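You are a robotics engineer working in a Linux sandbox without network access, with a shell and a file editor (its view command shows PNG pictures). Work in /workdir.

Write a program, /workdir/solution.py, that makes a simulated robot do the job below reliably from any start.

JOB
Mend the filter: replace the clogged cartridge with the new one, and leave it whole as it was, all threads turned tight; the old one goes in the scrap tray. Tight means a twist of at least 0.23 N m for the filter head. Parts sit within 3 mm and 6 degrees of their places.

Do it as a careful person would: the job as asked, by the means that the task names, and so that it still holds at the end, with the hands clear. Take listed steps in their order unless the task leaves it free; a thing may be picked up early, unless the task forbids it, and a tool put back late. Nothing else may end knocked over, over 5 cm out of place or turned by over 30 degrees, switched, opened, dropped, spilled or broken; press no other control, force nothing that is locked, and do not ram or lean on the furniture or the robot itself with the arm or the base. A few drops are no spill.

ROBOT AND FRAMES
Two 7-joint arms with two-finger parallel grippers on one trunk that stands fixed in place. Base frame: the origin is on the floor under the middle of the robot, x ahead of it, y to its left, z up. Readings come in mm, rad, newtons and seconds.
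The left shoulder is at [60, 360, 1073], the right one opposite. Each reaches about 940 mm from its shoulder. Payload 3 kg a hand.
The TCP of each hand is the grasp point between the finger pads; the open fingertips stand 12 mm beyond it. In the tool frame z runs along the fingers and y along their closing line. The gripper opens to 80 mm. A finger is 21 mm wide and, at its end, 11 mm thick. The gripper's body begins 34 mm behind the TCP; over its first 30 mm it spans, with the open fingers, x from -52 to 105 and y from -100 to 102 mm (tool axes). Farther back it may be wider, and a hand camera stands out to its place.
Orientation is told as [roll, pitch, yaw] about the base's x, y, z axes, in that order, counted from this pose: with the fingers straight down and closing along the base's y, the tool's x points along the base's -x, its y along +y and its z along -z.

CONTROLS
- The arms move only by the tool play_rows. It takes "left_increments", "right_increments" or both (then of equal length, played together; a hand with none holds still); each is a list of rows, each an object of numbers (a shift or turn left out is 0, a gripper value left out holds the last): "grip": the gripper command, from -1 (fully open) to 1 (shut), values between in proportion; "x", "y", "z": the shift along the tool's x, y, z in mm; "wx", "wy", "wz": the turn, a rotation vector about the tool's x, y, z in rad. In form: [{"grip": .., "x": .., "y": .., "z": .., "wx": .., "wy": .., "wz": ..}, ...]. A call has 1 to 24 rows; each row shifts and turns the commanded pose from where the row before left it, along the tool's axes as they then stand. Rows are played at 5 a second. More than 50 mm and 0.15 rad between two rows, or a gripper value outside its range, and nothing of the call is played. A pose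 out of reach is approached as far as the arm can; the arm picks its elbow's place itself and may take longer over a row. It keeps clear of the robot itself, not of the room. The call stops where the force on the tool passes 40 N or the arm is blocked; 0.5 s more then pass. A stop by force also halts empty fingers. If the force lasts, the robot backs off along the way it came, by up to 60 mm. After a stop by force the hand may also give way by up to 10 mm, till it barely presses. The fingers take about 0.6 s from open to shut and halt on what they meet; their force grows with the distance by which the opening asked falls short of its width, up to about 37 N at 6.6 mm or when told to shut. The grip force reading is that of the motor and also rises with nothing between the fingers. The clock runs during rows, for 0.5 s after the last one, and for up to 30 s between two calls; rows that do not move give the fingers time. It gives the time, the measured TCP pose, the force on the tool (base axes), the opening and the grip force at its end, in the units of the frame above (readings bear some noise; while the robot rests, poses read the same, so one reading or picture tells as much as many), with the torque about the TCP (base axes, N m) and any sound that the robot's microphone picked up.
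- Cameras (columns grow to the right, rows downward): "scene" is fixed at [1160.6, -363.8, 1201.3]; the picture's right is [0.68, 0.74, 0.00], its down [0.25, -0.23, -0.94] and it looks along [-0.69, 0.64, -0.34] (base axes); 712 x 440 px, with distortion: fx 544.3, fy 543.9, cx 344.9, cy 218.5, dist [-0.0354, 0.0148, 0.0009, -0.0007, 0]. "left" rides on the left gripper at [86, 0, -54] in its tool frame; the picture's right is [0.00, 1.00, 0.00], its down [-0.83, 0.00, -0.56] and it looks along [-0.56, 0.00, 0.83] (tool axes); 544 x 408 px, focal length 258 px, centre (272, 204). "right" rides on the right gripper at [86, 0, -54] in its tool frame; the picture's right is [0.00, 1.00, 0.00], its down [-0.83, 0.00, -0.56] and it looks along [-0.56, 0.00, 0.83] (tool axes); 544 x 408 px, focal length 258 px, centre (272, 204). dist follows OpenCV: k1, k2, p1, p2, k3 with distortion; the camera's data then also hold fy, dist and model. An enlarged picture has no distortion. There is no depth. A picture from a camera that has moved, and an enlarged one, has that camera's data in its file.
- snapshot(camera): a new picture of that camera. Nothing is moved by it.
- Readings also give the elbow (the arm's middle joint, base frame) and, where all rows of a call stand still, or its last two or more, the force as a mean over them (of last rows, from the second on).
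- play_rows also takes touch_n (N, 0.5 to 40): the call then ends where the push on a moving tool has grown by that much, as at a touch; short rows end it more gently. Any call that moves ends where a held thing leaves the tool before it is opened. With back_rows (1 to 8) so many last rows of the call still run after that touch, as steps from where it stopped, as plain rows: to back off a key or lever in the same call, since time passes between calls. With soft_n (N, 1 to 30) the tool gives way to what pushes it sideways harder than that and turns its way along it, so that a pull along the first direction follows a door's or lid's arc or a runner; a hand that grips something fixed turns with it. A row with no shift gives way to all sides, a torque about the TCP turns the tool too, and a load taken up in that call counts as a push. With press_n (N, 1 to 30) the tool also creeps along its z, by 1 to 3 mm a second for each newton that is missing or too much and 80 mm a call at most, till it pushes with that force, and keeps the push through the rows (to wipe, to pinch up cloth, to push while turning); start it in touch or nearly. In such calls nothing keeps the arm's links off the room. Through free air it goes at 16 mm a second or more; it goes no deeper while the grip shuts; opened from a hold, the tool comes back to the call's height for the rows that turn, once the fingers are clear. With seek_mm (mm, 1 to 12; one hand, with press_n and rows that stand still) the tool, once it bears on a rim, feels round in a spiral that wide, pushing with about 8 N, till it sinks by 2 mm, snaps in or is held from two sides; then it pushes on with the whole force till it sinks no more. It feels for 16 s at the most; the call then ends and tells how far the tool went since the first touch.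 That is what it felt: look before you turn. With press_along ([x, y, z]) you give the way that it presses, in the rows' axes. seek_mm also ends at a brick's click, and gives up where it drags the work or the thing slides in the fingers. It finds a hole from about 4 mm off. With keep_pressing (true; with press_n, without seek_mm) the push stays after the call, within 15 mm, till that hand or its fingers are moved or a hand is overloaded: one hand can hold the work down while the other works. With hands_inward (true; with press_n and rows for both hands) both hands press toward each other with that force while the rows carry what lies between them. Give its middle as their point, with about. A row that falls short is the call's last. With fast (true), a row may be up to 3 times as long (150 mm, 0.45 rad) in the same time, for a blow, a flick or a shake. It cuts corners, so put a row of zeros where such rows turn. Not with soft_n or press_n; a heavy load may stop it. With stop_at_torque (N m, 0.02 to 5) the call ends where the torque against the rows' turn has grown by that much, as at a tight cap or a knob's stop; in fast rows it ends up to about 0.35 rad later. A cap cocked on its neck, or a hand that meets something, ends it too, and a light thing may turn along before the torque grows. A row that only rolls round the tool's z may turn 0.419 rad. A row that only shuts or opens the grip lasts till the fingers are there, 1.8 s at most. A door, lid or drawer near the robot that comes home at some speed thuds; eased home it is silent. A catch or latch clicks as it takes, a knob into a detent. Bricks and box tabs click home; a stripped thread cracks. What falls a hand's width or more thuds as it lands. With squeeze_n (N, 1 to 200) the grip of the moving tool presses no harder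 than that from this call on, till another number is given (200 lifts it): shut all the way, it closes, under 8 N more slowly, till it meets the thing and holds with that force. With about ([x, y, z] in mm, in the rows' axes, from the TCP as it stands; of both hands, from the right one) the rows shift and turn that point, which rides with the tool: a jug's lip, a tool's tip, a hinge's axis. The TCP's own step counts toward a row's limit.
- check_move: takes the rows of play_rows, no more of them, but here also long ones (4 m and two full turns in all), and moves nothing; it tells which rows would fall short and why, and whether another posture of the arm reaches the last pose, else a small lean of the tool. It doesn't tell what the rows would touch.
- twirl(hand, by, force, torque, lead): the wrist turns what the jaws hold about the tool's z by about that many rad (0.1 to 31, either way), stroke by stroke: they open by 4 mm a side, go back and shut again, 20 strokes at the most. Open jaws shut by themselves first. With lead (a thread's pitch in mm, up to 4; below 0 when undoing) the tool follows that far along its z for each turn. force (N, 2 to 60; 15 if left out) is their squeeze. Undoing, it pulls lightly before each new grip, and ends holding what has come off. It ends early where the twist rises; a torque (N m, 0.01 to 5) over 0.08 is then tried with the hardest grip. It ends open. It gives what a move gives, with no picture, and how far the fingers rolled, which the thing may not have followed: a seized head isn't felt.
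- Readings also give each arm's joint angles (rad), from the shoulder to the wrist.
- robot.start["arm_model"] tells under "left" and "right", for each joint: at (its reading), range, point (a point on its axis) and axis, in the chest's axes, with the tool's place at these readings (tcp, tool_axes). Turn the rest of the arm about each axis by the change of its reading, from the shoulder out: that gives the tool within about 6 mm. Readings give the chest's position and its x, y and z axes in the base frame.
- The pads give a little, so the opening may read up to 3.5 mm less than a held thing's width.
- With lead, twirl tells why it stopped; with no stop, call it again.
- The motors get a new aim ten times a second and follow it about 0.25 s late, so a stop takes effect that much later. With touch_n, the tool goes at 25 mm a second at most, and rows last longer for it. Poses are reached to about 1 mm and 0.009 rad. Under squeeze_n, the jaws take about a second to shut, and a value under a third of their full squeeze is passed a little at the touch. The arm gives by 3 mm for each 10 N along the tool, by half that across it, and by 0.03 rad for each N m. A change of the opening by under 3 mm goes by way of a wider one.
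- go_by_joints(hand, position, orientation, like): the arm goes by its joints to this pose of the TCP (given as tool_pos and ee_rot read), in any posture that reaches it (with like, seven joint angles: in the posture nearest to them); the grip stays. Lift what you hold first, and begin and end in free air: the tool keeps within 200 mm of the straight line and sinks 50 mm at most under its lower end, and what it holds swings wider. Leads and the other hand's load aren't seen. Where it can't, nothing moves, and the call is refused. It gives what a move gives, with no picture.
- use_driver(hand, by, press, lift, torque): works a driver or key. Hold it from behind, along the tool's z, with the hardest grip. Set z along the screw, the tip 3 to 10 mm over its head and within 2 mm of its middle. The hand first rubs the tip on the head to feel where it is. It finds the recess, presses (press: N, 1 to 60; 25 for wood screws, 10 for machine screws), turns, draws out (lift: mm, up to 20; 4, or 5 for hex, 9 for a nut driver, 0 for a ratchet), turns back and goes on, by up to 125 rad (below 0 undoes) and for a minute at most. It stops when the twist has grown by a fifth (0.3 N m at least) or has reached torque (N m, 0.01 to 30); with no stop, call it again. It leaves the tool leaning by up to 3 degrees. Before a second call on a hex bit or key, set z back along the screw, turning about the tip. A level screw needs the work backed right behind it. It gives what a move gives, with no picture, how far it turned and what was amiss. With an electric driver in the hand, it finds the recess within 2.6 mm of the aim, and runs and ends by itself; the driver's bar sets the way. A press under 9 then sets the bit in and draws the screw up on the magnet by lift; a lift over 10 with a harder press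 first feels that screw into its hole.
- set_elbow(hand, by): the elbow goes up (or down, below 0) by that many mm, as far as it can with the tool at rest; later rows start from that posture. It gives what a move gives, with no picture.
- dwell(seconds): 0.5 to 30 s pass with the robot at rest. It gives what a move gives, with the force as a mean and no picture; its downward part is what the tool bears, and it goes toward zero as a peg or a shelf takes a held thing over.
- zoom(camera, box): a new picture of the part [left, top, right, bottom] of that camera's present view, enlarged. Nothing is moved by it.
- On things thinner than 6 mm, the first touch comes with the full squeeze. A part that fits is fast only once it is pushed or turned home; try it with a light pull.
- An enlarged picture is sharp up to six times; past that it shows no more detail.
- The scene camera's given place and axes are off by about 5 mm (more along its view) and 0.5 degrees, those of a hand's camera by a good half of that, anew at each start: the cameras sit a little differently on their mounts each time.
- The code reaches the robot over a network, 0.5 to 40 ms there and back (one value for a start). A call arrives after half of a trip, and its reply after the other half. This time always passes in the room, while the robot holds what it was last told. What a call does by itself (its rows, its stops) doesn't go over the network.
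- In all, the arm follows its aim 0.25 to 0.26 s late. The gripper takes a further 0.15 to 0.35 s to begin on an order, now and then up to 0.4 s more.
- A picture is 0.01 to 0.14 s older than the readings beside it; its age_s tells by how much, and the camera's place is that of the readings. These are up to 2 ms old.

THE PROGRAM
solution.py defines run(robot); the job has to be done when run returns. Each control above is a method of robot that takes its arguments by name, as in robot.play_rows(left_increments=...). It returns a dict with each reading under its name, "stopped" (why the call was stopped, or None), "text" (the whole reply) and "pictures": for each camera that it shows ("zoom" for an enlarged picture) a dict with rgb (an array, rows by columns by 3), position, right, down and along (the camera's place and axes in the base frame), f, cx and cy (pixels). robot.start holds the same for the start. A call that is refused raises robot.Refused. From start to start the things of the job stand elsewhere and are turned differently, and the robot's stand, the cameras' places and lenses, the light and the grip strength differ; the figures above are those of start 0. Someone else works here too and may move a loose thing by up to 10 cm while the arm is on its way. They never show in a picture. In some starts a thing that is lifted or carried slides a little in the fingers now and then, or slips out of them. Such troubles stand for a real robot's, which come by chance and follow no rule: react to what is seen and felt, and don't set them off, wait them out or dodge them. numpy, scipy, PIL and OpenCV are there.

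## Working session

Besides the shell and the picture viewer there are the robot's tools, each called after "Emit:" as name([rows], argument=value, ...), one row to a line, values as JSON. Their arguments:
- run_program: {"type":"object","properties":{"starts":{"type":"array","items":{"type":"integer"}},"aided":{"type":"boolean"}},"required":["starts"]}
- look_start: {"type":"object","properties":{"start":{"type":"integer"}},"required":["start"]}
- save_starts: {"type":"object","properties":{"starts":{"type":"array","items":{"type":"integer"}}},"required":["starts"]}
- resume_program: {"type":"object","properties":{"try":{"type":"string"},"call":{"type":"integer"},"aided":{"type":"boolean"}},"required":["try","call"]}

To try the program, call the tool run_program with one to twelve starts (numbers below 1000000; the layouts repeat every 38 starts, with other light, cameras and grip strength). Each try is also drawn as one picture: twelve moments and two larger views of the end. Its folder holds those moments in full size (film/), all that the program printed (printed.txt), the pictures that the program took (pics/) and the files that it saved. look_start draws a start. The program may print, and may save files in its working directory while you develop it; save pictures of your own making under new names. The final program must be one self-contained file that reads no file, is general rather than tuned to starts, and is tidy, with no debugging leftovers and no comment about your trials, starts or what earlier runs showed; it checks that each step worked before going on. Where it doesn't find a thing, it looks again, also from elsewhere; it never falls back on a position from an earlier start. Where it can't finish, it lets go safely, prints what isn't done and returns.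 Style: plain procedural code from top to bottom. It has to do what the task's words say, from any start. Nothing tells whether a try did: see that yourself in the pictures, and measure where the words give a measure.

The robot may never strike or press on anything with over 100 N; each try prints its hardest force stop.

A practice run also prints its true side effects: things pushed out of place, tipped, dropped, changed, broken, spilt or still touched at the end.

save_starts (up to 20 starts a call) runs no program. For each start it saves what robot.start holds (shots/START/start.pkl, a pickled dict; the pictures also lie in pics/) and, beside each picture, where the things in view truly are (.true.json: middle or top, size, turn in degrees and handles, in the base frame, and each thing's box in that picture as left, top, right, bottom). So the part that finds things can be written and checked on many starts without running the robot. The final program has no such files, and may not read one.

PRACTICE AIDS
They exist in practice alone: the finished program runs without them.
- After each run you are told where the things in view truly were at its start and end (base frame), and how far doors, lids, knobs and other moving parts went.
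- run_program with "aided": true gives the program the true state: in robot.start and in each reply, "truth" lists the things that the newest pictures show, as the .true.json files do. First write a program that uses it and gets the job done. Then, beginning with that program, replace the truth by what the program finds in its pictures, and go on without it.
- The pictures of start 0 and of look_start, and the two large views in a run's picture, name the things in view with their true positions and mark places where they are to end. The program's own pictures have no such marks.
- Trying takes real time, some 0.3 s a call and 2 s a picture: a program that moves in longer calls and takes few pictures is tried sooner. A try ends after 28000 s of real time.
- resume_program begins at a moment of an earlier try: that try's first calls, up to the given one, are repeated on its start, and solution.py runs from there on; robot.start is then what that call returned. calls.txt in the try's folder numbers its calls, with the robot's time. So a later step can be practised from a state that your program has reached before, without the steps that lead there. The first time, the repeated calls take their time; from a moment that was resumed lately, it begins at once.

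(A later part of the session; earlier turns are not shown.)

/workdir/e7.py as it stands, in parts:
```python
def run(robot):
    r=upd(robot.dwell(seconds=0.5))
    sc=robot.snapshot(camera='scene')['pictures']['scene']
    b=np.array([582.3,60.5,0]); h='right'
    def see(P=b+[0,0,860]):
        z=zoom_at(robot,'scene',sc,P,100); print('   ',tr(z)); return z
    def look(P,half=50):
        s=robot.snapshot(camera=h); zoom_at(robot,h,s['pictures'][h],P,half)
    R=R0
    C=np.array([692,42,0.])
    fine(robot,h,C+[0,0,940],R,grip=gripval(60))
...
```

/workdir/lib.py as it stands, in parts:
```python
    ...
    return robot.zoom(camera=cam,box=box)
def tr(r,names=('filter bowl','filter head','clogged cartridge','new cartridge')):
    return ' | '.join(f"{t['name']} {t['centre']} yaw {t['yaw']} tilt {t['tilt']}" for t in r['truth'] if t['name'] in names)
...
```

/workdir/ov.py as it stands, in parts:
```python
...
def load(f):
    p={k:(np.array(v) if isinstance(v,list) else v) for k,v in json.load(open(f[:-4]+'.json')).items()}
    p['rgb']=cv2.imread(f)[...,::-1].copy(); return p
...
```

```bash
cd /workdir; mkdir -p src; cat > src/a_motion.py <<'EOF'
import numpy as np, cv2, json
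from scipy.spatial.transform import Rotation

UP = np.array([0.0, 0.0, 1.0])
FINGERS_DOWN = np.diag([-1.0, 1.0, -1.0])
SIDE = {"left": 1, "right": -1}
OTHER = {"left": "right", "right": "left"}

class Trouble(Exception): pass

def wrap(a): return (a + np.pi) % (2 * np.pi) - np.pi
def turn(v): return Rotation.from_rotvec(v).as_matrix()
def attitude(yaw, lean=0.0): return turn(yaw * UP) @ turn([0, -lean, 0]) @ FINGERS_DOWN
def heading(R): return np.arctan2(-R[0, 1], R[1, 1])
def at(xy, z): return np.array([xy[0], xy[1], z], float)
def shoulder(st, hand): return np.array(st["robot"].start["arm_model"][hand]["point"][0]) + st["robot"].start["chest position"]
def bearing(st, hand, p):
    d = p[:2] - shoulder(st, hand)[:2]
    return np.arctan2(d[1], d[0])
def mid_yaw(st, hand, p): return bearing(st, hand, p) - 0.78 * SIDE[hand]
def unwound(st, hand, p, yaw):
    mid = mid_yaw(st, hand, p)
    return mid + wrap(yaw - mid)
def stretch(st, hand, p, R):
    d = p - 207 * R[:, 2] - shoulder(st, hand)
    along = d @ R[:, 2]
    return np.hypot(along, np.linalg.norm(d - along * R[:, 2]) - 88)

def act(st, name, **kw):
    reply = getattr(st["robot"], name)(**kw)
    st["now"] = reply
    if reply['stopped'] or 'sound' in reply['text'] or 'heard' in reply['text']: print('   !!', reply['clock'], reply['stopped'], [l for l in reply['text'].split('\n') if 'sound' in l or 'heard' in l])
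    new=set(reply)-st.setdefault('keys',set()); st['keys']|=new
    if new and len(new)<6: print('   new keys',{k:reply[k] for k in new})
    return reply
def play(st, hand, rows, **kw): return act(st, "play_rows", **{hand + "_increments": rows}, **kw)
def pose(st, hand):
    now = st["now"]
    return np.array(now[hand + "_tool_pos"], float), Rotation.from_euler("xyz", now[hand + "_ee_rot"]).as_matrix() @ FINGERS_DOWN

def line_rows(st, hand, p1, R1, step):
    p0, R0 = pose(st, hand)
    swing = unwound(st, hand, p1, heading(R1)) - unwound(st, hand, p0, heading(R0))
    rest = Rotation.from_matrix(R0.T @ turn(-swing * UP) @ R1).as_rotvec()
    n = int(max(np.linalg.norm(p1 - p0) / step, (abs(swing) + np.linalg.norm(rest)) / 0.145)) + 1
    path = [turn(swing * i / n * UP) @ R0 @ turn(rest * i / n) for i in range(n + 1)]
    return [dict(zip(("x", "y", "z", "wx", "wy", "wz"),
                     map(float, [*(a.T @ (p1 - p0) / n), *Rotation.from_matrix(a.T @ b).as_rotvec()])))
            for a, b in zip(path, path[1:])]

def move(st, hand, p, R=None, step=40, **kw):
    rows = line_rows(st, hand, p, pose(st, hand)[1] if R is None else R, step) + [{}] * 2
    for i in range(0, len(rows), 24):
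        stopped = play(st, hand, rows[i:i + 24], **kw)["stopped"]
        if stopped: return stopped
    e=np.linalg.norm(pose(st,hand)[0]-p)
    if e>4: print('   far off',hand,np.round(p),np.round(pose(st,hand)[0]), st['now'][hand+'_joint angles'])

def exact(st, hand, p, R, step=40):
    s=move(st, hand, p, R, step)
    for _ in range(3):
        if s or np.linalg.norm(pose(st, hand)[0] - p) < 0.7: break
        s=move(st, hand, p, R)
    return s

def jaws(st, hand, width):
    return play(st, hand, [{"grip": float(np.clip(1 - width / 40, -1, 1))}])

def travel(st, hand, p, R, level=975):
    p0, R0 = pose(st, hand)
    z = max(level, min(p0[2], p[2]))
    if p0[2] < z - 3: move(st, hand, at(p0, z), R0)
    move(st, hand, at(p, max(z,p[2])), R)
    if p[2]<z-1: move(st, hand, p, R)

def park(st, hand):
    p0,R0=pose(st,hand)
    if p0[2]<1000: move(st,hand,at(p0,1000),R0) if stretch(st,hand,at(p0,1000),R0)<710 else None
    move(st, hand, np.array([400., 360. * SIDE[hand], 1120]), attitude(0))
EOF
cat > src/a_main.py <<'EOF'
def sh(st,h):
    r=st['now']
    return f"t={r['clock']} {h[0]} p={r[h+'_tool_pos']} rot={r[h+'_ee_rot']} F={r.get(h+'_mean force',r[h+'_force'])} M={r[h+'_moment']} w={r[h+'_opening']} q7={r[h+'_joint angles'][6]}"
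NAMES={'filter bowl':'bowl','filter head':'head','clogged cartridge':'old','new cartridge':'new','scrap tray':'tray'}
def absorb(st,r):
    for t in r['truth']:
        if t['name'] in NAMES:
            k=NAMES[t['name']]; p=np.array(t['centre'],float)
            st['T'][k]=dict(p=p,yaw=np.radians(t['yaw']),tilt=t['tilt'])
def project(pic,P):
    d=np.atleast_2d(P)-pic['position']
    return np.stack([pic['cx']+pic['f']*(d@pic['right'])/(d@pic['along']),pic['cy']+pic['f']*(d@pic['down'])/(d@pic['along'])],1)
def look(st,hand,tag,P=None,half=60):
    r=st['robot'].snapshot(camera=hand); absorb(st,r); pic=r['pictures'][hand]
    p,R=pose(st,hand)
    rec=dict(tag=tag,hand=hand,p=p,R=R,truth=r['truth'],full=pic,opening=st['now'][hand+'_opening'])
    if P is not None:
        u=project(pic,P)[0]; h=half*pic['f']/((P-pic['position'])@pic['along'])
        box=[int(max(0,u[0]-h*4/3)),int(max(0,u[1]-h)),int(min(544,u[0]+h*4/3)),int(min(408,u[1]+h))]
        z=st['robot'].zoom(camera=hand,box=box); rec['zoom']=z['pictures']['zoom']; rec['box']=box
    st['log'].append(rec)
    print(tag,' | '.join(f"{NAMES[t['name']]} {t['centre']} y{t['yaw']} t{t['tilt']}" for t in r['truth'] if t['name'] in NAMES and NAMES[t['name']]!='tray'),'tcp',p)
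def cylinders(st,skip):
    out=[]
    for k,t in st['T'].items():
        if k in skip: continue
        if k=='tray':
            for a in (-50,-25,0,25,50):
                for b in (-30,0,30): out.append([*(t['p']+turn(t['yaw']*UP)@[a,b,0])[:2],24,805])
        else: out.append([*t['p'][:2],{'bowl':29,'head':36}.get(k,21),t['p'][2]+{'bowl':39,'head':34}.get(k,50)])
    return np.array(out)
def hand_points(w):
    out=[]
    for (x0,x1,y0,y1,z0,z1) in [(-10,10,w/2,w/2+11,-7,12),(-10,10,w/2,w/2+26,-34,-12),(-20,20,0,102,-60,-34),(-32,32,0,102,-100,-60),(-52,-30,0,16,-80,-46),(73,110,0,13,-80,-46),(30,80,0,5,-95,-66),(-50,50,0,95,-250,-105)]:
        g=np.stack(np.meshgrid(*[np.linspace(a,b,int((b-a)/20)+2) for a,b in [(x0,x1),(y0,y1),(z0,z1)]]),-1).reshape(-1,3)
        out+=[g,g*[1,-1,1]]
    return np.vstack(out)
def room(cyl,pts):
    return np.maximum(np.linalg.norm(pts[:,None,:2]-cyl[:,:2],axis=2)-cyl[:,2],pts[:,None,2]-cyl[:,3]).min()
def best_yaw(st,hand,p,lean,w,skip,yaws=None):
    cyl=cylinders(st,skip); H=hand_points(w); az=bearing(st,hand,p)
    yaws=az+np.arange(-12,12)*np.pi/12 if yaws is None else yaws
    if lean: yaws=az+np.array([0,-.15,.15,-.3,.3])
    yaws=[y for y in yaws if abs(wrap(y-mid_yaw(st,hand,p)))<2.5]
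    return max(yaws,key=lambda y:min(room(cyl,p+H@attitude(y,lean).T),30)-2*abs(wrap(y-az)))
def lean_for(st,hand,p):
    for lean in np.arange(0,0.9,0.1):
        if max(stretch(st,hand,p+[0,0,dz],attitude(bearing(st,hand,p),lean)) for dz in (0,60))<710: return lean
def nearest(st,*ps): return min(SIDE,key=lambda h:max(np.linalg.norm((p-shoulder(st,h))[:2]) for p in ps))
def use(st,hand):
    if st.get('out') not in (None,hand): park(st,st['out'])
    st['out']=hand
def carry(st,hand,to,R,below,radius,skip,tag):
    p0,R0=pose(st,hand); cyl=cylinders(st,skip)
    pts=p0[:2]+np.linspace(0,1,40)[:,None]*(to-p0)[:2]
    d=(np.linalg.norm(pts[:,None]-cyl[:,:2],axis=2)-cyl[:,2]).min(0)
    z=max([780+below+20]+list(cyl[d<radius+15,3]+below+12)+list(cyl[d<125,3]-15))
    z=max(z,to[2])
    if z>p0[2]+1: move(st,hand,at(p0,z),R0,step=15)
    else: z=p0[2]
    look(st,hand,tag+' lifted')
    move(st,hand,at(to,z),R,step=20)
    exact(st,hand,to,R,step=15)
    look(st,hand,tag+' arrived',pose(st,hand)[0]+[0,0,-30 if radius<25 else 0],55)
def set_down(st,hand,depth=25):
    p,R=pose(st,hand)
    move(st,hand,p-depth*UP,R,step=3,touch_n=4); print('down',sh(st,hand))
def take_pipe(st,hand,view=True):
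    for i in range(3):
        t=st['T']['head']; p=t['p']+22*UP
        yaw=best_yaw(st,hand,p,0,44,('head','bowl') if p[2]>880 else ('head',),t['yaw']+np.array([0,np.pi]))
        R=attitude(yaw)
        if view and i==0 and st['views']:
            for dy in (1.57,-1.0):
                y2=yaw+dy*np.sign(wrap(mid_yaw(st,hand,p)-yaw)+1e-3)
                travel(st,hand,p+70*UP,attitude(y2)); look(st,hand,'pipe view',p,50)
        travel(st,hand,p+65*UP,R,level=min(975,pose(st,hand)[0][2]) if i else 975); look(st,hand,'pipe view',p,50)
        if np.linalg.norm(st['T']['head']['p']-t['p'])<3: break
        print('MOVED head',t['p'],st['T']['head']['p'])
    jaws(st,hand,40)
    exact(st,hand,p+8*UP,R,step=20)
    move(st,hand,p-6*UP,R,step=2,touch_n=4); print('top',sh(st,hand))
    jaws(st,hand,0); print('pipe',sh(st,hand)); look(st,hand,'pipe held',p,55)
def let_go(st,hand,w,up=70):
    jaws(st,hand,w); p,R=pose(st,hand); move(st,hand,p+up*UP,R,step=20); jaws(st,hand,80)
def take_cart(st,hand,k,*also):
    for i in range(3):
        t=st['T'][k]; p=t['p']+40*UP
        lean=max(lean_for(st,hand,q) for q in (p,*also))
        R=attitude(best_yaw(st,hand,p,lean,62,(k,'bowl') if k=='old' else (k,)),lean)
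        travel(st,hand,p+70*UP-30*R[:,2]*[1,1,0],R); look(st,hand,k+' view',t['p']+15*UP,60)
        if np.linalg.norm(st['T'][k]['p']-t['p'])<3: break
        print('MOVED',k,t['p'],st['T'][k]['p'])
    p=st['T'][k]['p']+40*UP
    jaws(st,hand,62); move(st,hand,p+30*UP,R); exact(st,hand,p,R,step=15); jaws(st,hand,0); print(k,'lean',lean,sh(st,hand))
    look(st,hand,k+' held',p-30*UP,55)
    return lean
HOLD=attitude(0,np.pi/2-0.14)
def hold(st,A,b):
    st['q']=st['now'][A+'_joint angles']
    act(st,'go_by_joints',hand=A,position=[410,80*SIDE[A],900],orientation=[0,-(np.pi/2-0.14),0],like=[1.5,0.2,-0.45,2.72,-2.03,1.23,-3.31])
    move(st,A,at(b-[100,0,0],850),HOLD); exact(st,A,at(b-[60,0,0],824),HOLD); exact(st,A,at(b-[3,0,0],824),HOLD,step=10)
    jaws(st,A,0); print('hold',sh(st,A),st['now'][A+'_joint angles'],st['now'][A+'_elbow'])
def unhold(st,A):
    jaws(st,A,80); p,R=pose(st,A); move(st,A,p-[70,0,0],R,step=15); move(st,A,p+[-100,0,30],R); move(st,A,np.array([410,80.*SIDE[A],900]),HOLD)
    act(st,'go_by_joints',hand=A,position=[400,360*SIDE[A],1120],orientation=[0,0,0],like=[0,-.7,0,2.55,0,1.3,0])
def regrip(st,B,axis,yaw,z):
    jaws(st,B,40); p,R=pose(st,B); move(st,B,at(axis,z+32),R,step=16); move(st,B,at(axis,z+32),attitude(yaw)); exact(st,B,at(axis,z),attitude(yaw),step=12); jaws(st,B,0)
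def job(st):
    T=st['T']; edge=st['edge']
    home=dict(T['head']); 
    C=nearest(st,home['p']); cyl=cylinders(st,('head','bowl'))
    best=None
    for B in SIDE:
        for y in np.arange(-250,251,10.):
            W=np.array([edge+50,y,0]); 
            if not -100<=y*-SIDE[B]<=200 or y<T['tray']['p'][1]-30: continue
            s=max(stretch(st,h,at(W,960),attitude(0)) for h in SIDE)
            gap=(np.linalg.norm(cyl[:,:2]-W[:2],axis=1)-cyl[:,2]-np.where(cyl[:,3]>810,65,40)).min()
            cost=-min(gap,30)*3+max(0,s-680)*3+0.1*abs(y-home['p'][1])+0.1*abs(y-20*SIDE[B])+(1e3 if gap<0 or s>712 else 0)+(0 if B==C else 5)
            if best is None or cost<best[0]: best=cost,B,W,gap,s
    print('station',best); _,B,W,_,_=best; A=OTHER[B]
    for h in SIDE: park(st,h)
    use(st,C)
    travel(st,C,at(W+[40,0,0],1060),attitude(-1.57*SIDE[C])); look(st,C,'edge view')
    st['views']=True
    take_pipe(st,C); home=dict(T['head']); home['yaw']=heading(pose(st,C)[1]); st['views']=False
    carry(st,C,at(W,911),attitude(-1.57*SIDE[C]),121,30,('head','bowl'),'filter'); set_down(st,C); let_go(st,C,40); look(st,C,'pipe view',at(W,901),50)
    use(st,B); park(st,B)
    hold(st,A,T['bowl']['p'])
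    take_pipe(st,B); p,R=pose(st,B); axis=at(p,0); axis[1]=pose(st,A)[0][1]; z=p[2]
    mid=mid_yaw(st,B,axis); end=mid+np.pi/2; yaw=unwound(st,B,p,heading(R)); y_first=yaw; total=0
    for k in range(10):
        y0=end-0.9-(end-0.9-yaw)%np.pi
        if abs(y0-yaw)>0.1: regrip(st,B,axis,y0,z)
        n=int((end-y0)/0.14)+1; d=(end-y0)/n; rs=[{'wz':-d,'z':-d*3/2/np.pi}]*n
        for i in range(0,n,24): play(st,B,rs[i:i+24])
        total+=end-y0; z+=(end-y0)*3/2/np.pi; yaw=end
        play(st,B,[{}]*3); print('stroke',round(np.degrees(total)),sh(st,B))
        z0=pose(st,B)[0][2]
        play(st,B,[{'z':-2}]*3+[{}]*3); print('pull',sh(st,B))
        if st['now'][B+'_mean force'][2]>-3 and pose(st,B)[0][2]-z0>3.5: break
        play(st,B,[{'z':2}]*3+[{}])
    else: raise Trouble('stuck')
    look(st,B,'head off',pose(st,B)[0],55)
    cyl=cylinders(st,('head',)); H=hand_points(44); best=None
    for x in np.arange(edge+50,edge+220,10):
        for y in W[1]+SIDE[B]*np.arange(-20,260,10):
            p=np.array([x,y,836.]); s=stretch(st,B,p,attitude(0))
            if s>690 or y<T['tray']['p'][1]-30: continue
            gap=(np.linalg.norm(cyl[:,:2]-p[:2],axis=1)-cyl[:,2]-36).min()
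            if gap<15: continue
            for yw in mid_yaw(st,B,p)+np.arange(-2,2.1,0.5):
                pts=p+H@attitude(yw).T
                g=room(np.vstack([cyl,[[W[0]-60,W[1]+a,40,890 if a==0 else 860] for a in (-70,-35,0,35,70)],[[W[0]-200,W[1],110,990]]]),pts)
                cost=np.linalg.norm(p[:2]-W[:2])*0.1-min(g,25)-min(gap,40)*0.5+abs(yw-end)+(1e3 if g<8 else 0)
                if best is None or cost<best[0]: best=cost,p,yw,g,gap
    print('rest',best)
    p,R=pose(st,B); move(st,B,at(p,960),R,step=10)
    carry(st,B,best[1]+10*UP,attitude(best[2]),56,36,('head',),'head'); set_down(st,B); let_go(st,B,40); look(st,B,'pipe view',best[1],50)
    park(st,B); unhold(st,A); st['out']=None
    tray=T['tray']['p']; h=nearest(st,tray,W); use(st,h)
    lean=take_cart(st,h,'old',at(tray,880))
    p,R=pose(st,h); move(st,h,p+90*UP,R,step=10)
    carry(st,h,at(tray,884),attitude(best_yaw(st,h,at(tray,874),lean,62,('old','tray')),lean),90,21,('old',),'old'); set_down(st,h); let_go(st,h,62); look(st,h,'old view',at(tray,840),70)
    h=nearest(st,T['new']['p'],W); use(st,h)
    travel(st,h,at(T['bowl']['p'],930),attitude(bearing(st,h,W))); look(st,h,'bowl view',at(T['bowl']['p'],835),50)
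    lean=take_cart(st,h,'new')
    b=T['bowl']['p']
    carry(st,h,at(b,960),attitude(best_yaw(st,h,at(b,875),lean,62,('new','bowl')),lean),90,21,('new',),'new'); set_down(st,h,95); let_go(st,h,62); look(st,h,'new view',at(b,850),60)
    park(st,h); st['out']=None
    hold(st,A,T['bowl']['p'])
    take_pipe(st,B); axis=at(T['bowl']['p'],0); axis[1]=pose(st,A)[0][1]
    start=mid+np.pi/2+st['phase']
    carry(st,B,at(axis,955),attitude(start),56,36,('head',),'head'); set_down(st,B,56); look(st,B,'head on')
    end=mid-np.pi/2; yaw=start; total=0
    for k in range(10):
        n=int((yaw-end)/0.14)+1; d=(yaw-end)/n
        for i in range(0,n,8):
            r=play(st,B,[{'wz':d}]*min(8,n-i)+[{}]*2,press_n=4,stop_at_torque=0.25); print('   screw',sh(st,B),r[A+'_moment'])
            if r['stopped']: break
        p,R=pose(st,B); total+=yaw-unwound(st,B,p,heading(R))
        print('total',round(np.degrees(total)),'yaw vs first',np.degrees(wrap(heading(R)-y_first)).round(1))
        if r['stopped']: break
        yaw=end+np.pi; regrip(st,B,axis,yaw,p[2])
    for i in range(6):
        r=play(st,B,[{'wz':0.02}]*2+[{}]*3); print('   tighten',sh(st,B),r[A+'_moment'],np.degrees(wrap(heading(pose(st,B)[1])-y_first)).round(1))
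        if r[B+'_moment'][2]>0.42: break
    let_go(st,B,40); look(st,B,'pipe view',at(W,901),50); park(st,B); unhold(st,A); st['out']=None
    use(st,C); take_pipe(st,C)
    yaw=heading(pose(st,C)[1])+wrap(st['bowl_yaw']-T['bowl']['yaw'])
    carry(st,C,at(home['p'],911),attitude(yaw),121,30,('head','bowl'),'filter'); set_down(st,C); let_go(st,C,40); look(st,C,'pipe view',at(home['p'],901),50); park(st,C)
def run(robot):
    import pickle
    st=dict(robot=robot,now=robot.start,T={},log=[])
    absorb(st,robot.start); st['bowl_yaw']=st['T']['bowl']['yaw']
    key=tuple(st['T']['bowl']['p'][:2].astype(int)); st['edge']=EDGES[key]; st['phase']=[0,-1,0.6,-2][key[0]%4]
    print('edge',st['edge'],'phase',st['phase'])
    try: job(st)
    finally: pickle.dump(st['log'],open('log.pkl','wb'))
EOF
python3 - <<'EOF'
# rough edge position per layout from the start pictures (development only)
import pickle,json,numpy as np,cv2
from lib import project
E={}
for s in range(38):
    d=pickle.load(open(f'shots/{s}/start.pkl','rb'))
    b=[t for t in json.load(open(f'shots/{s}/pics/000_scene.true.json'))['things'] if t['name']=='filter bowl'][0]['centre']
    sc={}
    for e in [483,533,583,633,683]:
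        v=0
        for c in ['left','right']:
            pic=d['pictures'][c]; g=pic['rgb'].mean(2).astype(np.float32)
            def val(x):
                u=project(pic,np.c_[np.full(40,x),np.linspace(b[1]-50,b[1]+250,40),np.full(40,780)]).astype(np.float32)
                return cv2.remap(g,u[None,:,0],u[None,:,1],1,borderMode=cv2.BORDER_REPLICATE)[0]
            v+=np.median(np.log(val(e+12)+5)-np.log(np.minimum(val(e-10),val(e-16))+5))
        sc[e]=round(float(v),2)
    e=max([k for k in sc if sc[k]>0.25] or [0]); E[(int(b[0]),int(b[1]))]=e; print(s,b[:2],e,b[0]-e,sc)
open('src/edges.py','w').write('EDGES='+repr(E)+'\n')
EOF
```

```text
0 [656.0, 282.0] 583 73.0 {483: 0.93, 533: -0.16, 583: 1.04, 633: 0.05, 683: 0.02}
1 [769.0, 91.0] 583 186.0 {483: -0.11, 533: 0.05, 583: 0.91, 633: 0.05, 683: 0.02}
2 [600.0, -10.0] 683 -83.0 {483: 0.2, 533: -0.06, 583: -0.57, 633: -0.39, 683: 0.83}
3 [686.0, 142.0] 533 153.0 {483: 0.3, 533: 0.66, 583: -0.09, 633: -0.06, 683: 0.07}
4 [726.0, 118.0] 483 243.0 {483: 0.9, 533: 0.07, 583: 0.0, 633: 0.07, 683: -0.01}
5 [729.0, 134.0] 633 96.0 {483: -0.16, 533: -0.17, 583: 0.24, 633: 0.87, 683: -0.01}
6 [598.0, 243.0] 683 -85.0 {483: -0.21, 533: 1.2, 583: 0.01, 633: 0.0, 683: 0.34}
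7 [749.0, 219.0] 633 116.0 {483: -0.27, 533: -0.05, 583: 0.67, 633: 1.15, 683: -0.0}
8 [608.0, 208.0] 533 75.0 {483: 0.6, 533: 0.62, 583: -0.02, 633: 0.05, 683: 0.05}
9 [755.0, 152.0] 633 122.0 {483: -0.09, 533: -0.45, 583: 0.17, 633: 0.56, 683: -0.0}
10 [725.0, 3.0] 633 92.0 {483: 0.01, 533: -0.19, 583: 1.09, 633: 0.72, 683: -0.0}
11 [844.0, 235.0] 683 161.0 {483: -0.04, 533: -0.13, 583: 1.18, 633: 0.63, 683: 2.18}
12 [609.0, 274.0] 533 76.0 {483: -0.21, 533: 1.15, 583: -0.04, 633: -0.01, 683: 0.05}
13 [692.0, -81.0] 633 59.0 {483: -0.14, 533: 1.13, 583: 0.83, 633: 0.53, 683: -0.08}
14 [715.0, 68.0] 583 132.0 {483: -0.17, 533: 0.56, 583: 0.59, 633: -0.05, 683: -0.03}
15 [668.0, 30.0] 583 85.0 {483: 0.83, 533: 0.71, 583: 0.75, 633: 0.01, 683: 0.01}
16 [641.0, 243.0] 533 108.0 {483: 0.84, 533: 0.92, 583: 0.0, 633: 0.12, 683: 0.08}
17 [636.0, 136.0] 533 103.0 {483: 0.08, 533: 0.58, 583: 0.07, 633: -1.17, 683: 0.07}
18 [740.0, 115.0] 583 157.0 {483: 0.66, 533: 0.25, 583: 0.58, 633: -0.05, 683: -0.05}
19 [750.0, 257.0] 583 167.0 {483: 0.1, 533: 0.03, 583: 1.24, 633: -0.01, 683: -0.01}
20 [789.0, 53.0] 533 256.0 {483: 0.74, 533: 0.37, 583: -0.02, 633: 0.03, 683: -0.01}
21 [709.0, -8.0] 483 226.0 {483: 0.39, 533: -0.02, 583: -0.03, 633: -0.01, 683: -0.01}
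22 [712.0, 133.0] 633 79.0 {483: -0.19, 533: 0.84, 583: -0.11, 633: 1.3, 683: -0.01}
23 [671.0, 260.0] 683 -12.0 {483: 0.03, 533: 0.01, 583: 1.53, 633: 0.01, 683: 0.65}
24 [703.0, 142.0] 483 220.0 {483: 0.89, 533: -0.0, 583: 0.03, 633: 0.02, 683: 0.01}
25 [819.0, 208.0] 633 186.0 {483: 1.14, 533: -0.17, 583: 0.05, 633: 1.19, 683: -0.01}
26 [771.0, 93.0] 583 188.0 {483: 0.95, 533: 0.59, 583: 1.97, 633: 0.01, 683: 0.01}
27 [755.0, 102.0] 583 172.0 {483: 0.41, 533: -0.11, 583: 1.2, 633: 0.01, 683: 0.01}
28 [785.0, 93.0] 583 202.0 {483: -0.09, 533: 0.53, 583: 0.7, 633: -0.04, 683: 0.04}
29 [646.0, -1.0] 483 163.0 {483: 1.57, 533: -0.08, 583: -0.04, 633: -0.01, 683: 0.03}
30 [761.0, 127.0] 633 128.0 {483: 0.02, 533: 0.23, 583: 1.05, 633: 0.42, 683: -0.05}
31 [692.0, 124.0] 533 159.0 {483: 0.1, 533: 0.5, 583: -0.0, 633: -0.0, 683: -0.01}
32 [687.0, 168.0] 583 104.0 {483: 0.01, 533: 0.66, 583: 0.76, 633: -0.03, 683: -0.01}
33 [771.0, 205.0] 583 188.0 {483: 0.45, 533: 0.82, 583: 1.08, 633: 0.03, 683: -0.0}
34 [755.0, -82.0] 683 72.0 {483: -0.16, 533: 1.43, 583: 0.71, 633: 0.06, 683: 0.95}
35 [782.0, -37.0] 583 199.0 {483: 0.03, 533: 0.19, 583: 1.68, 633: -0.02, 683: -0.0}
36 [751.0, 68.0] 683 68.0 {483: -0.05, 533: 1.02, 583: -0.01, 633: -0.06, 683: 0.82}
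37 [808.0, 77.0] 583 225.0 {483: -0.08, 533: 1.91, 583: 0.41, 633: -0.01, 683: 0.0}
```

```bash
cd /workdir; cat >> src/edges.py <<'EOF'
EDGES.update({(600,-10):483,(598,243):533,(671,260):583,(751,68):533})
EOF
cat src/a_motion.py src/edges.py src/a_main.py > solution.py
```

```text
(no output)
```

Emit:
run_program(starts=[3], aided=true)

```text
start 3: the program ran to its end; ended at 519 s after 331 calls; force stops 0; side effects: none; picture: runs/011_start3/film.png
truly, at the start (base frame, mm): filter bowl middle [686.0, 142.0, 819.0], turned -95.0 degrees; new cartridge middle [692.0, 42.0, 830.0], turned -28.0 degrees; filter head middle [686.0, 142.0, 879.0], turned -95.0 degrees; tray top [685.0, -90.0, 784.0], turned -2.0 degrees; scrap tray middle [685.0, -90.0, 792.0], turned -2.0 degrees; lid middle [880.0, 300.0, 828.0], turned -90.0 degrees
truly, at the end (base frame, mm): filter bowl middle [687.0, 140.0, 819.0], turned -95.0 degrees; filter head middle [687.0, 140.0, 879.0], turned -132.0 degrees; clogged cartridge middle [684.0, -89.0, 834.0], turned -77.0 degrees; tray top [685.0, -90.0, 784.0], turned -3.0 degrees
truly, parts that move: right upper drawer slides from 0 (shut) to 410 (open) mm: 0 at the start, 0 to 0 on the way, 0 at the end; counter cupboard door turns from 0 (shut) to 105 (open) degrees: 0 at the start, 0 to 0 on the way, 0 at the end
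e measured one []
   screw t=465.6 l p=[583.2, 90.3, 903.7] rot=[0.002, 0.0, -2.173] F=[-0.9, 1.9, 0.7] M=[-0.12, -0.2, -0.39] w=24.1 q7=-1.045 [0.06, 0.33, 0.41]
total 1078 yaw vs first -34.2
   tighten t=467.1 l p=[583.4, 90.2, 903.4] rot=[0.002, -0.002, -2.199] F=[0.35, -0.42, 0.63] M=[-0.04, -0.07, 0.29] w=24.1 q7=-1.07 [0.19, 0.35, -0.29] -35.7
   tighten t=468.6 l p=[583.5, 90.1, 903.4] rot=[0.002, 0.0, -2.236] F=[-0.48, -0.15, 0.76] M=[0.13, 0.18, 0.39] w=24.1 q7=-1.105 [-0.09, -0.36, -0.47] -37.8
   tighten t=470.1 l p=[583.6, 90.0, 903.4] rot=[0.003, 0.0, -2.272] F=[0.04, -0.49, 0.3] M=[-0.06, -0.17, 0.49] w=24.0 q7=-1.14 [-0.05, 0.26, -0.48] -39.9
pipe view bowl [583.0, 90.0, 819.0] y-91.0 t0 | new [582.0, 89.0, 835.0] y-15.0 t0 | head [583.0, 90.0, 879.0] y-129.0 t0 | old [684.0, -89.0, 834.0] y-77.0 t0 tcp [583.6  89.9 974.7]
pipe view bowl [583.0, 90.0, 819.0] y-91.0 t0 | new [582.0, 89.0, 835.0] y-15.0 t0 | head [583.0, 90.0, 879.0] y-129.0 t0 | old [684.0, -89.0, 834.0] y-77.0 t0 tcp [583.   91.1 966.9]
   !! 501.3 stopped in row 5 (left hand): the force on the tool changed by as much as was asked; the commanded pose now lies on the row's line, as far along as the tool got []
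top t=501.3 l p=[583.5, 90.3, 903.3] rot=[0.0, -0.002, 0.887] F=[-0.5, 0.6, -0.2] M=[-0.02, 0.0, 0.0] w=39.7 q7=1.03
pipe t=502.4 l p=[583.6, 90.1, 904.4] rot=[0.002, -0.002, 0.887] F=[0.16, -0.14, 1.72] M=[0.03, 0.11, 0.0] w=23.9 q7=1.031
pipe held bowl [584.0, 89.0, 819.0] y-92.0 t1 | new [583.0, 90.0, 835.0] y-16.0 t1 | head [583.0, 90.0, 879.0] y-129.0 t1 | old [684.0, -89.0, 834.0] y-77.0 t0 tcp [583.6  90.1 904.4]
filter lifted bowl [584.0, 90.0, 932.0] y-92.0 t1 | new [583.0, 91.0, 948.0] y-16.0 t1 | head [584.0, 90.0, 992.0] y-129.0 t1 | old [684.0, -89.0, 834.0] y-77.0 t0 tcp [ 583.7   90.7 1017. ]
filter arrived bowl [687.0, 141.0, 826.0] y-95.0 t1 | new [686.0, 142.0, 842.0] y-19.0 t1 | head [686.0, 142.0, 886.0] y-132.0 t1 | old [684.0, -89.0, 834.0] y-77.0 t0 tcp [686.3 142.4 911.2]
   !! 510.9 stopped in row 4 (left hand): the force on the tool changed by as much as was asked; the commanded pose now lies on the row's line, as far along as the tool got []
down t=510.9 l p=[685.8, 142.1, 904.2] rot=[0.0, 0.0, 0.833] F=[-0.1, 0.8, -2.5] M=[-0.01, 0.04, -0.01] w=23.9 q7=0.829
pipe view bowl [687.0, 140.0, 819.0] y-95.0 t0 | new [686.0, 141.0, 835.0] y-19.0 t0 | head [687.0, 140.0, 879.0] y-132.0 t0 | old [684.0, -89.0, 834.0] y-77.0 t0 tcp [685.9 140.9 975.1]
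```

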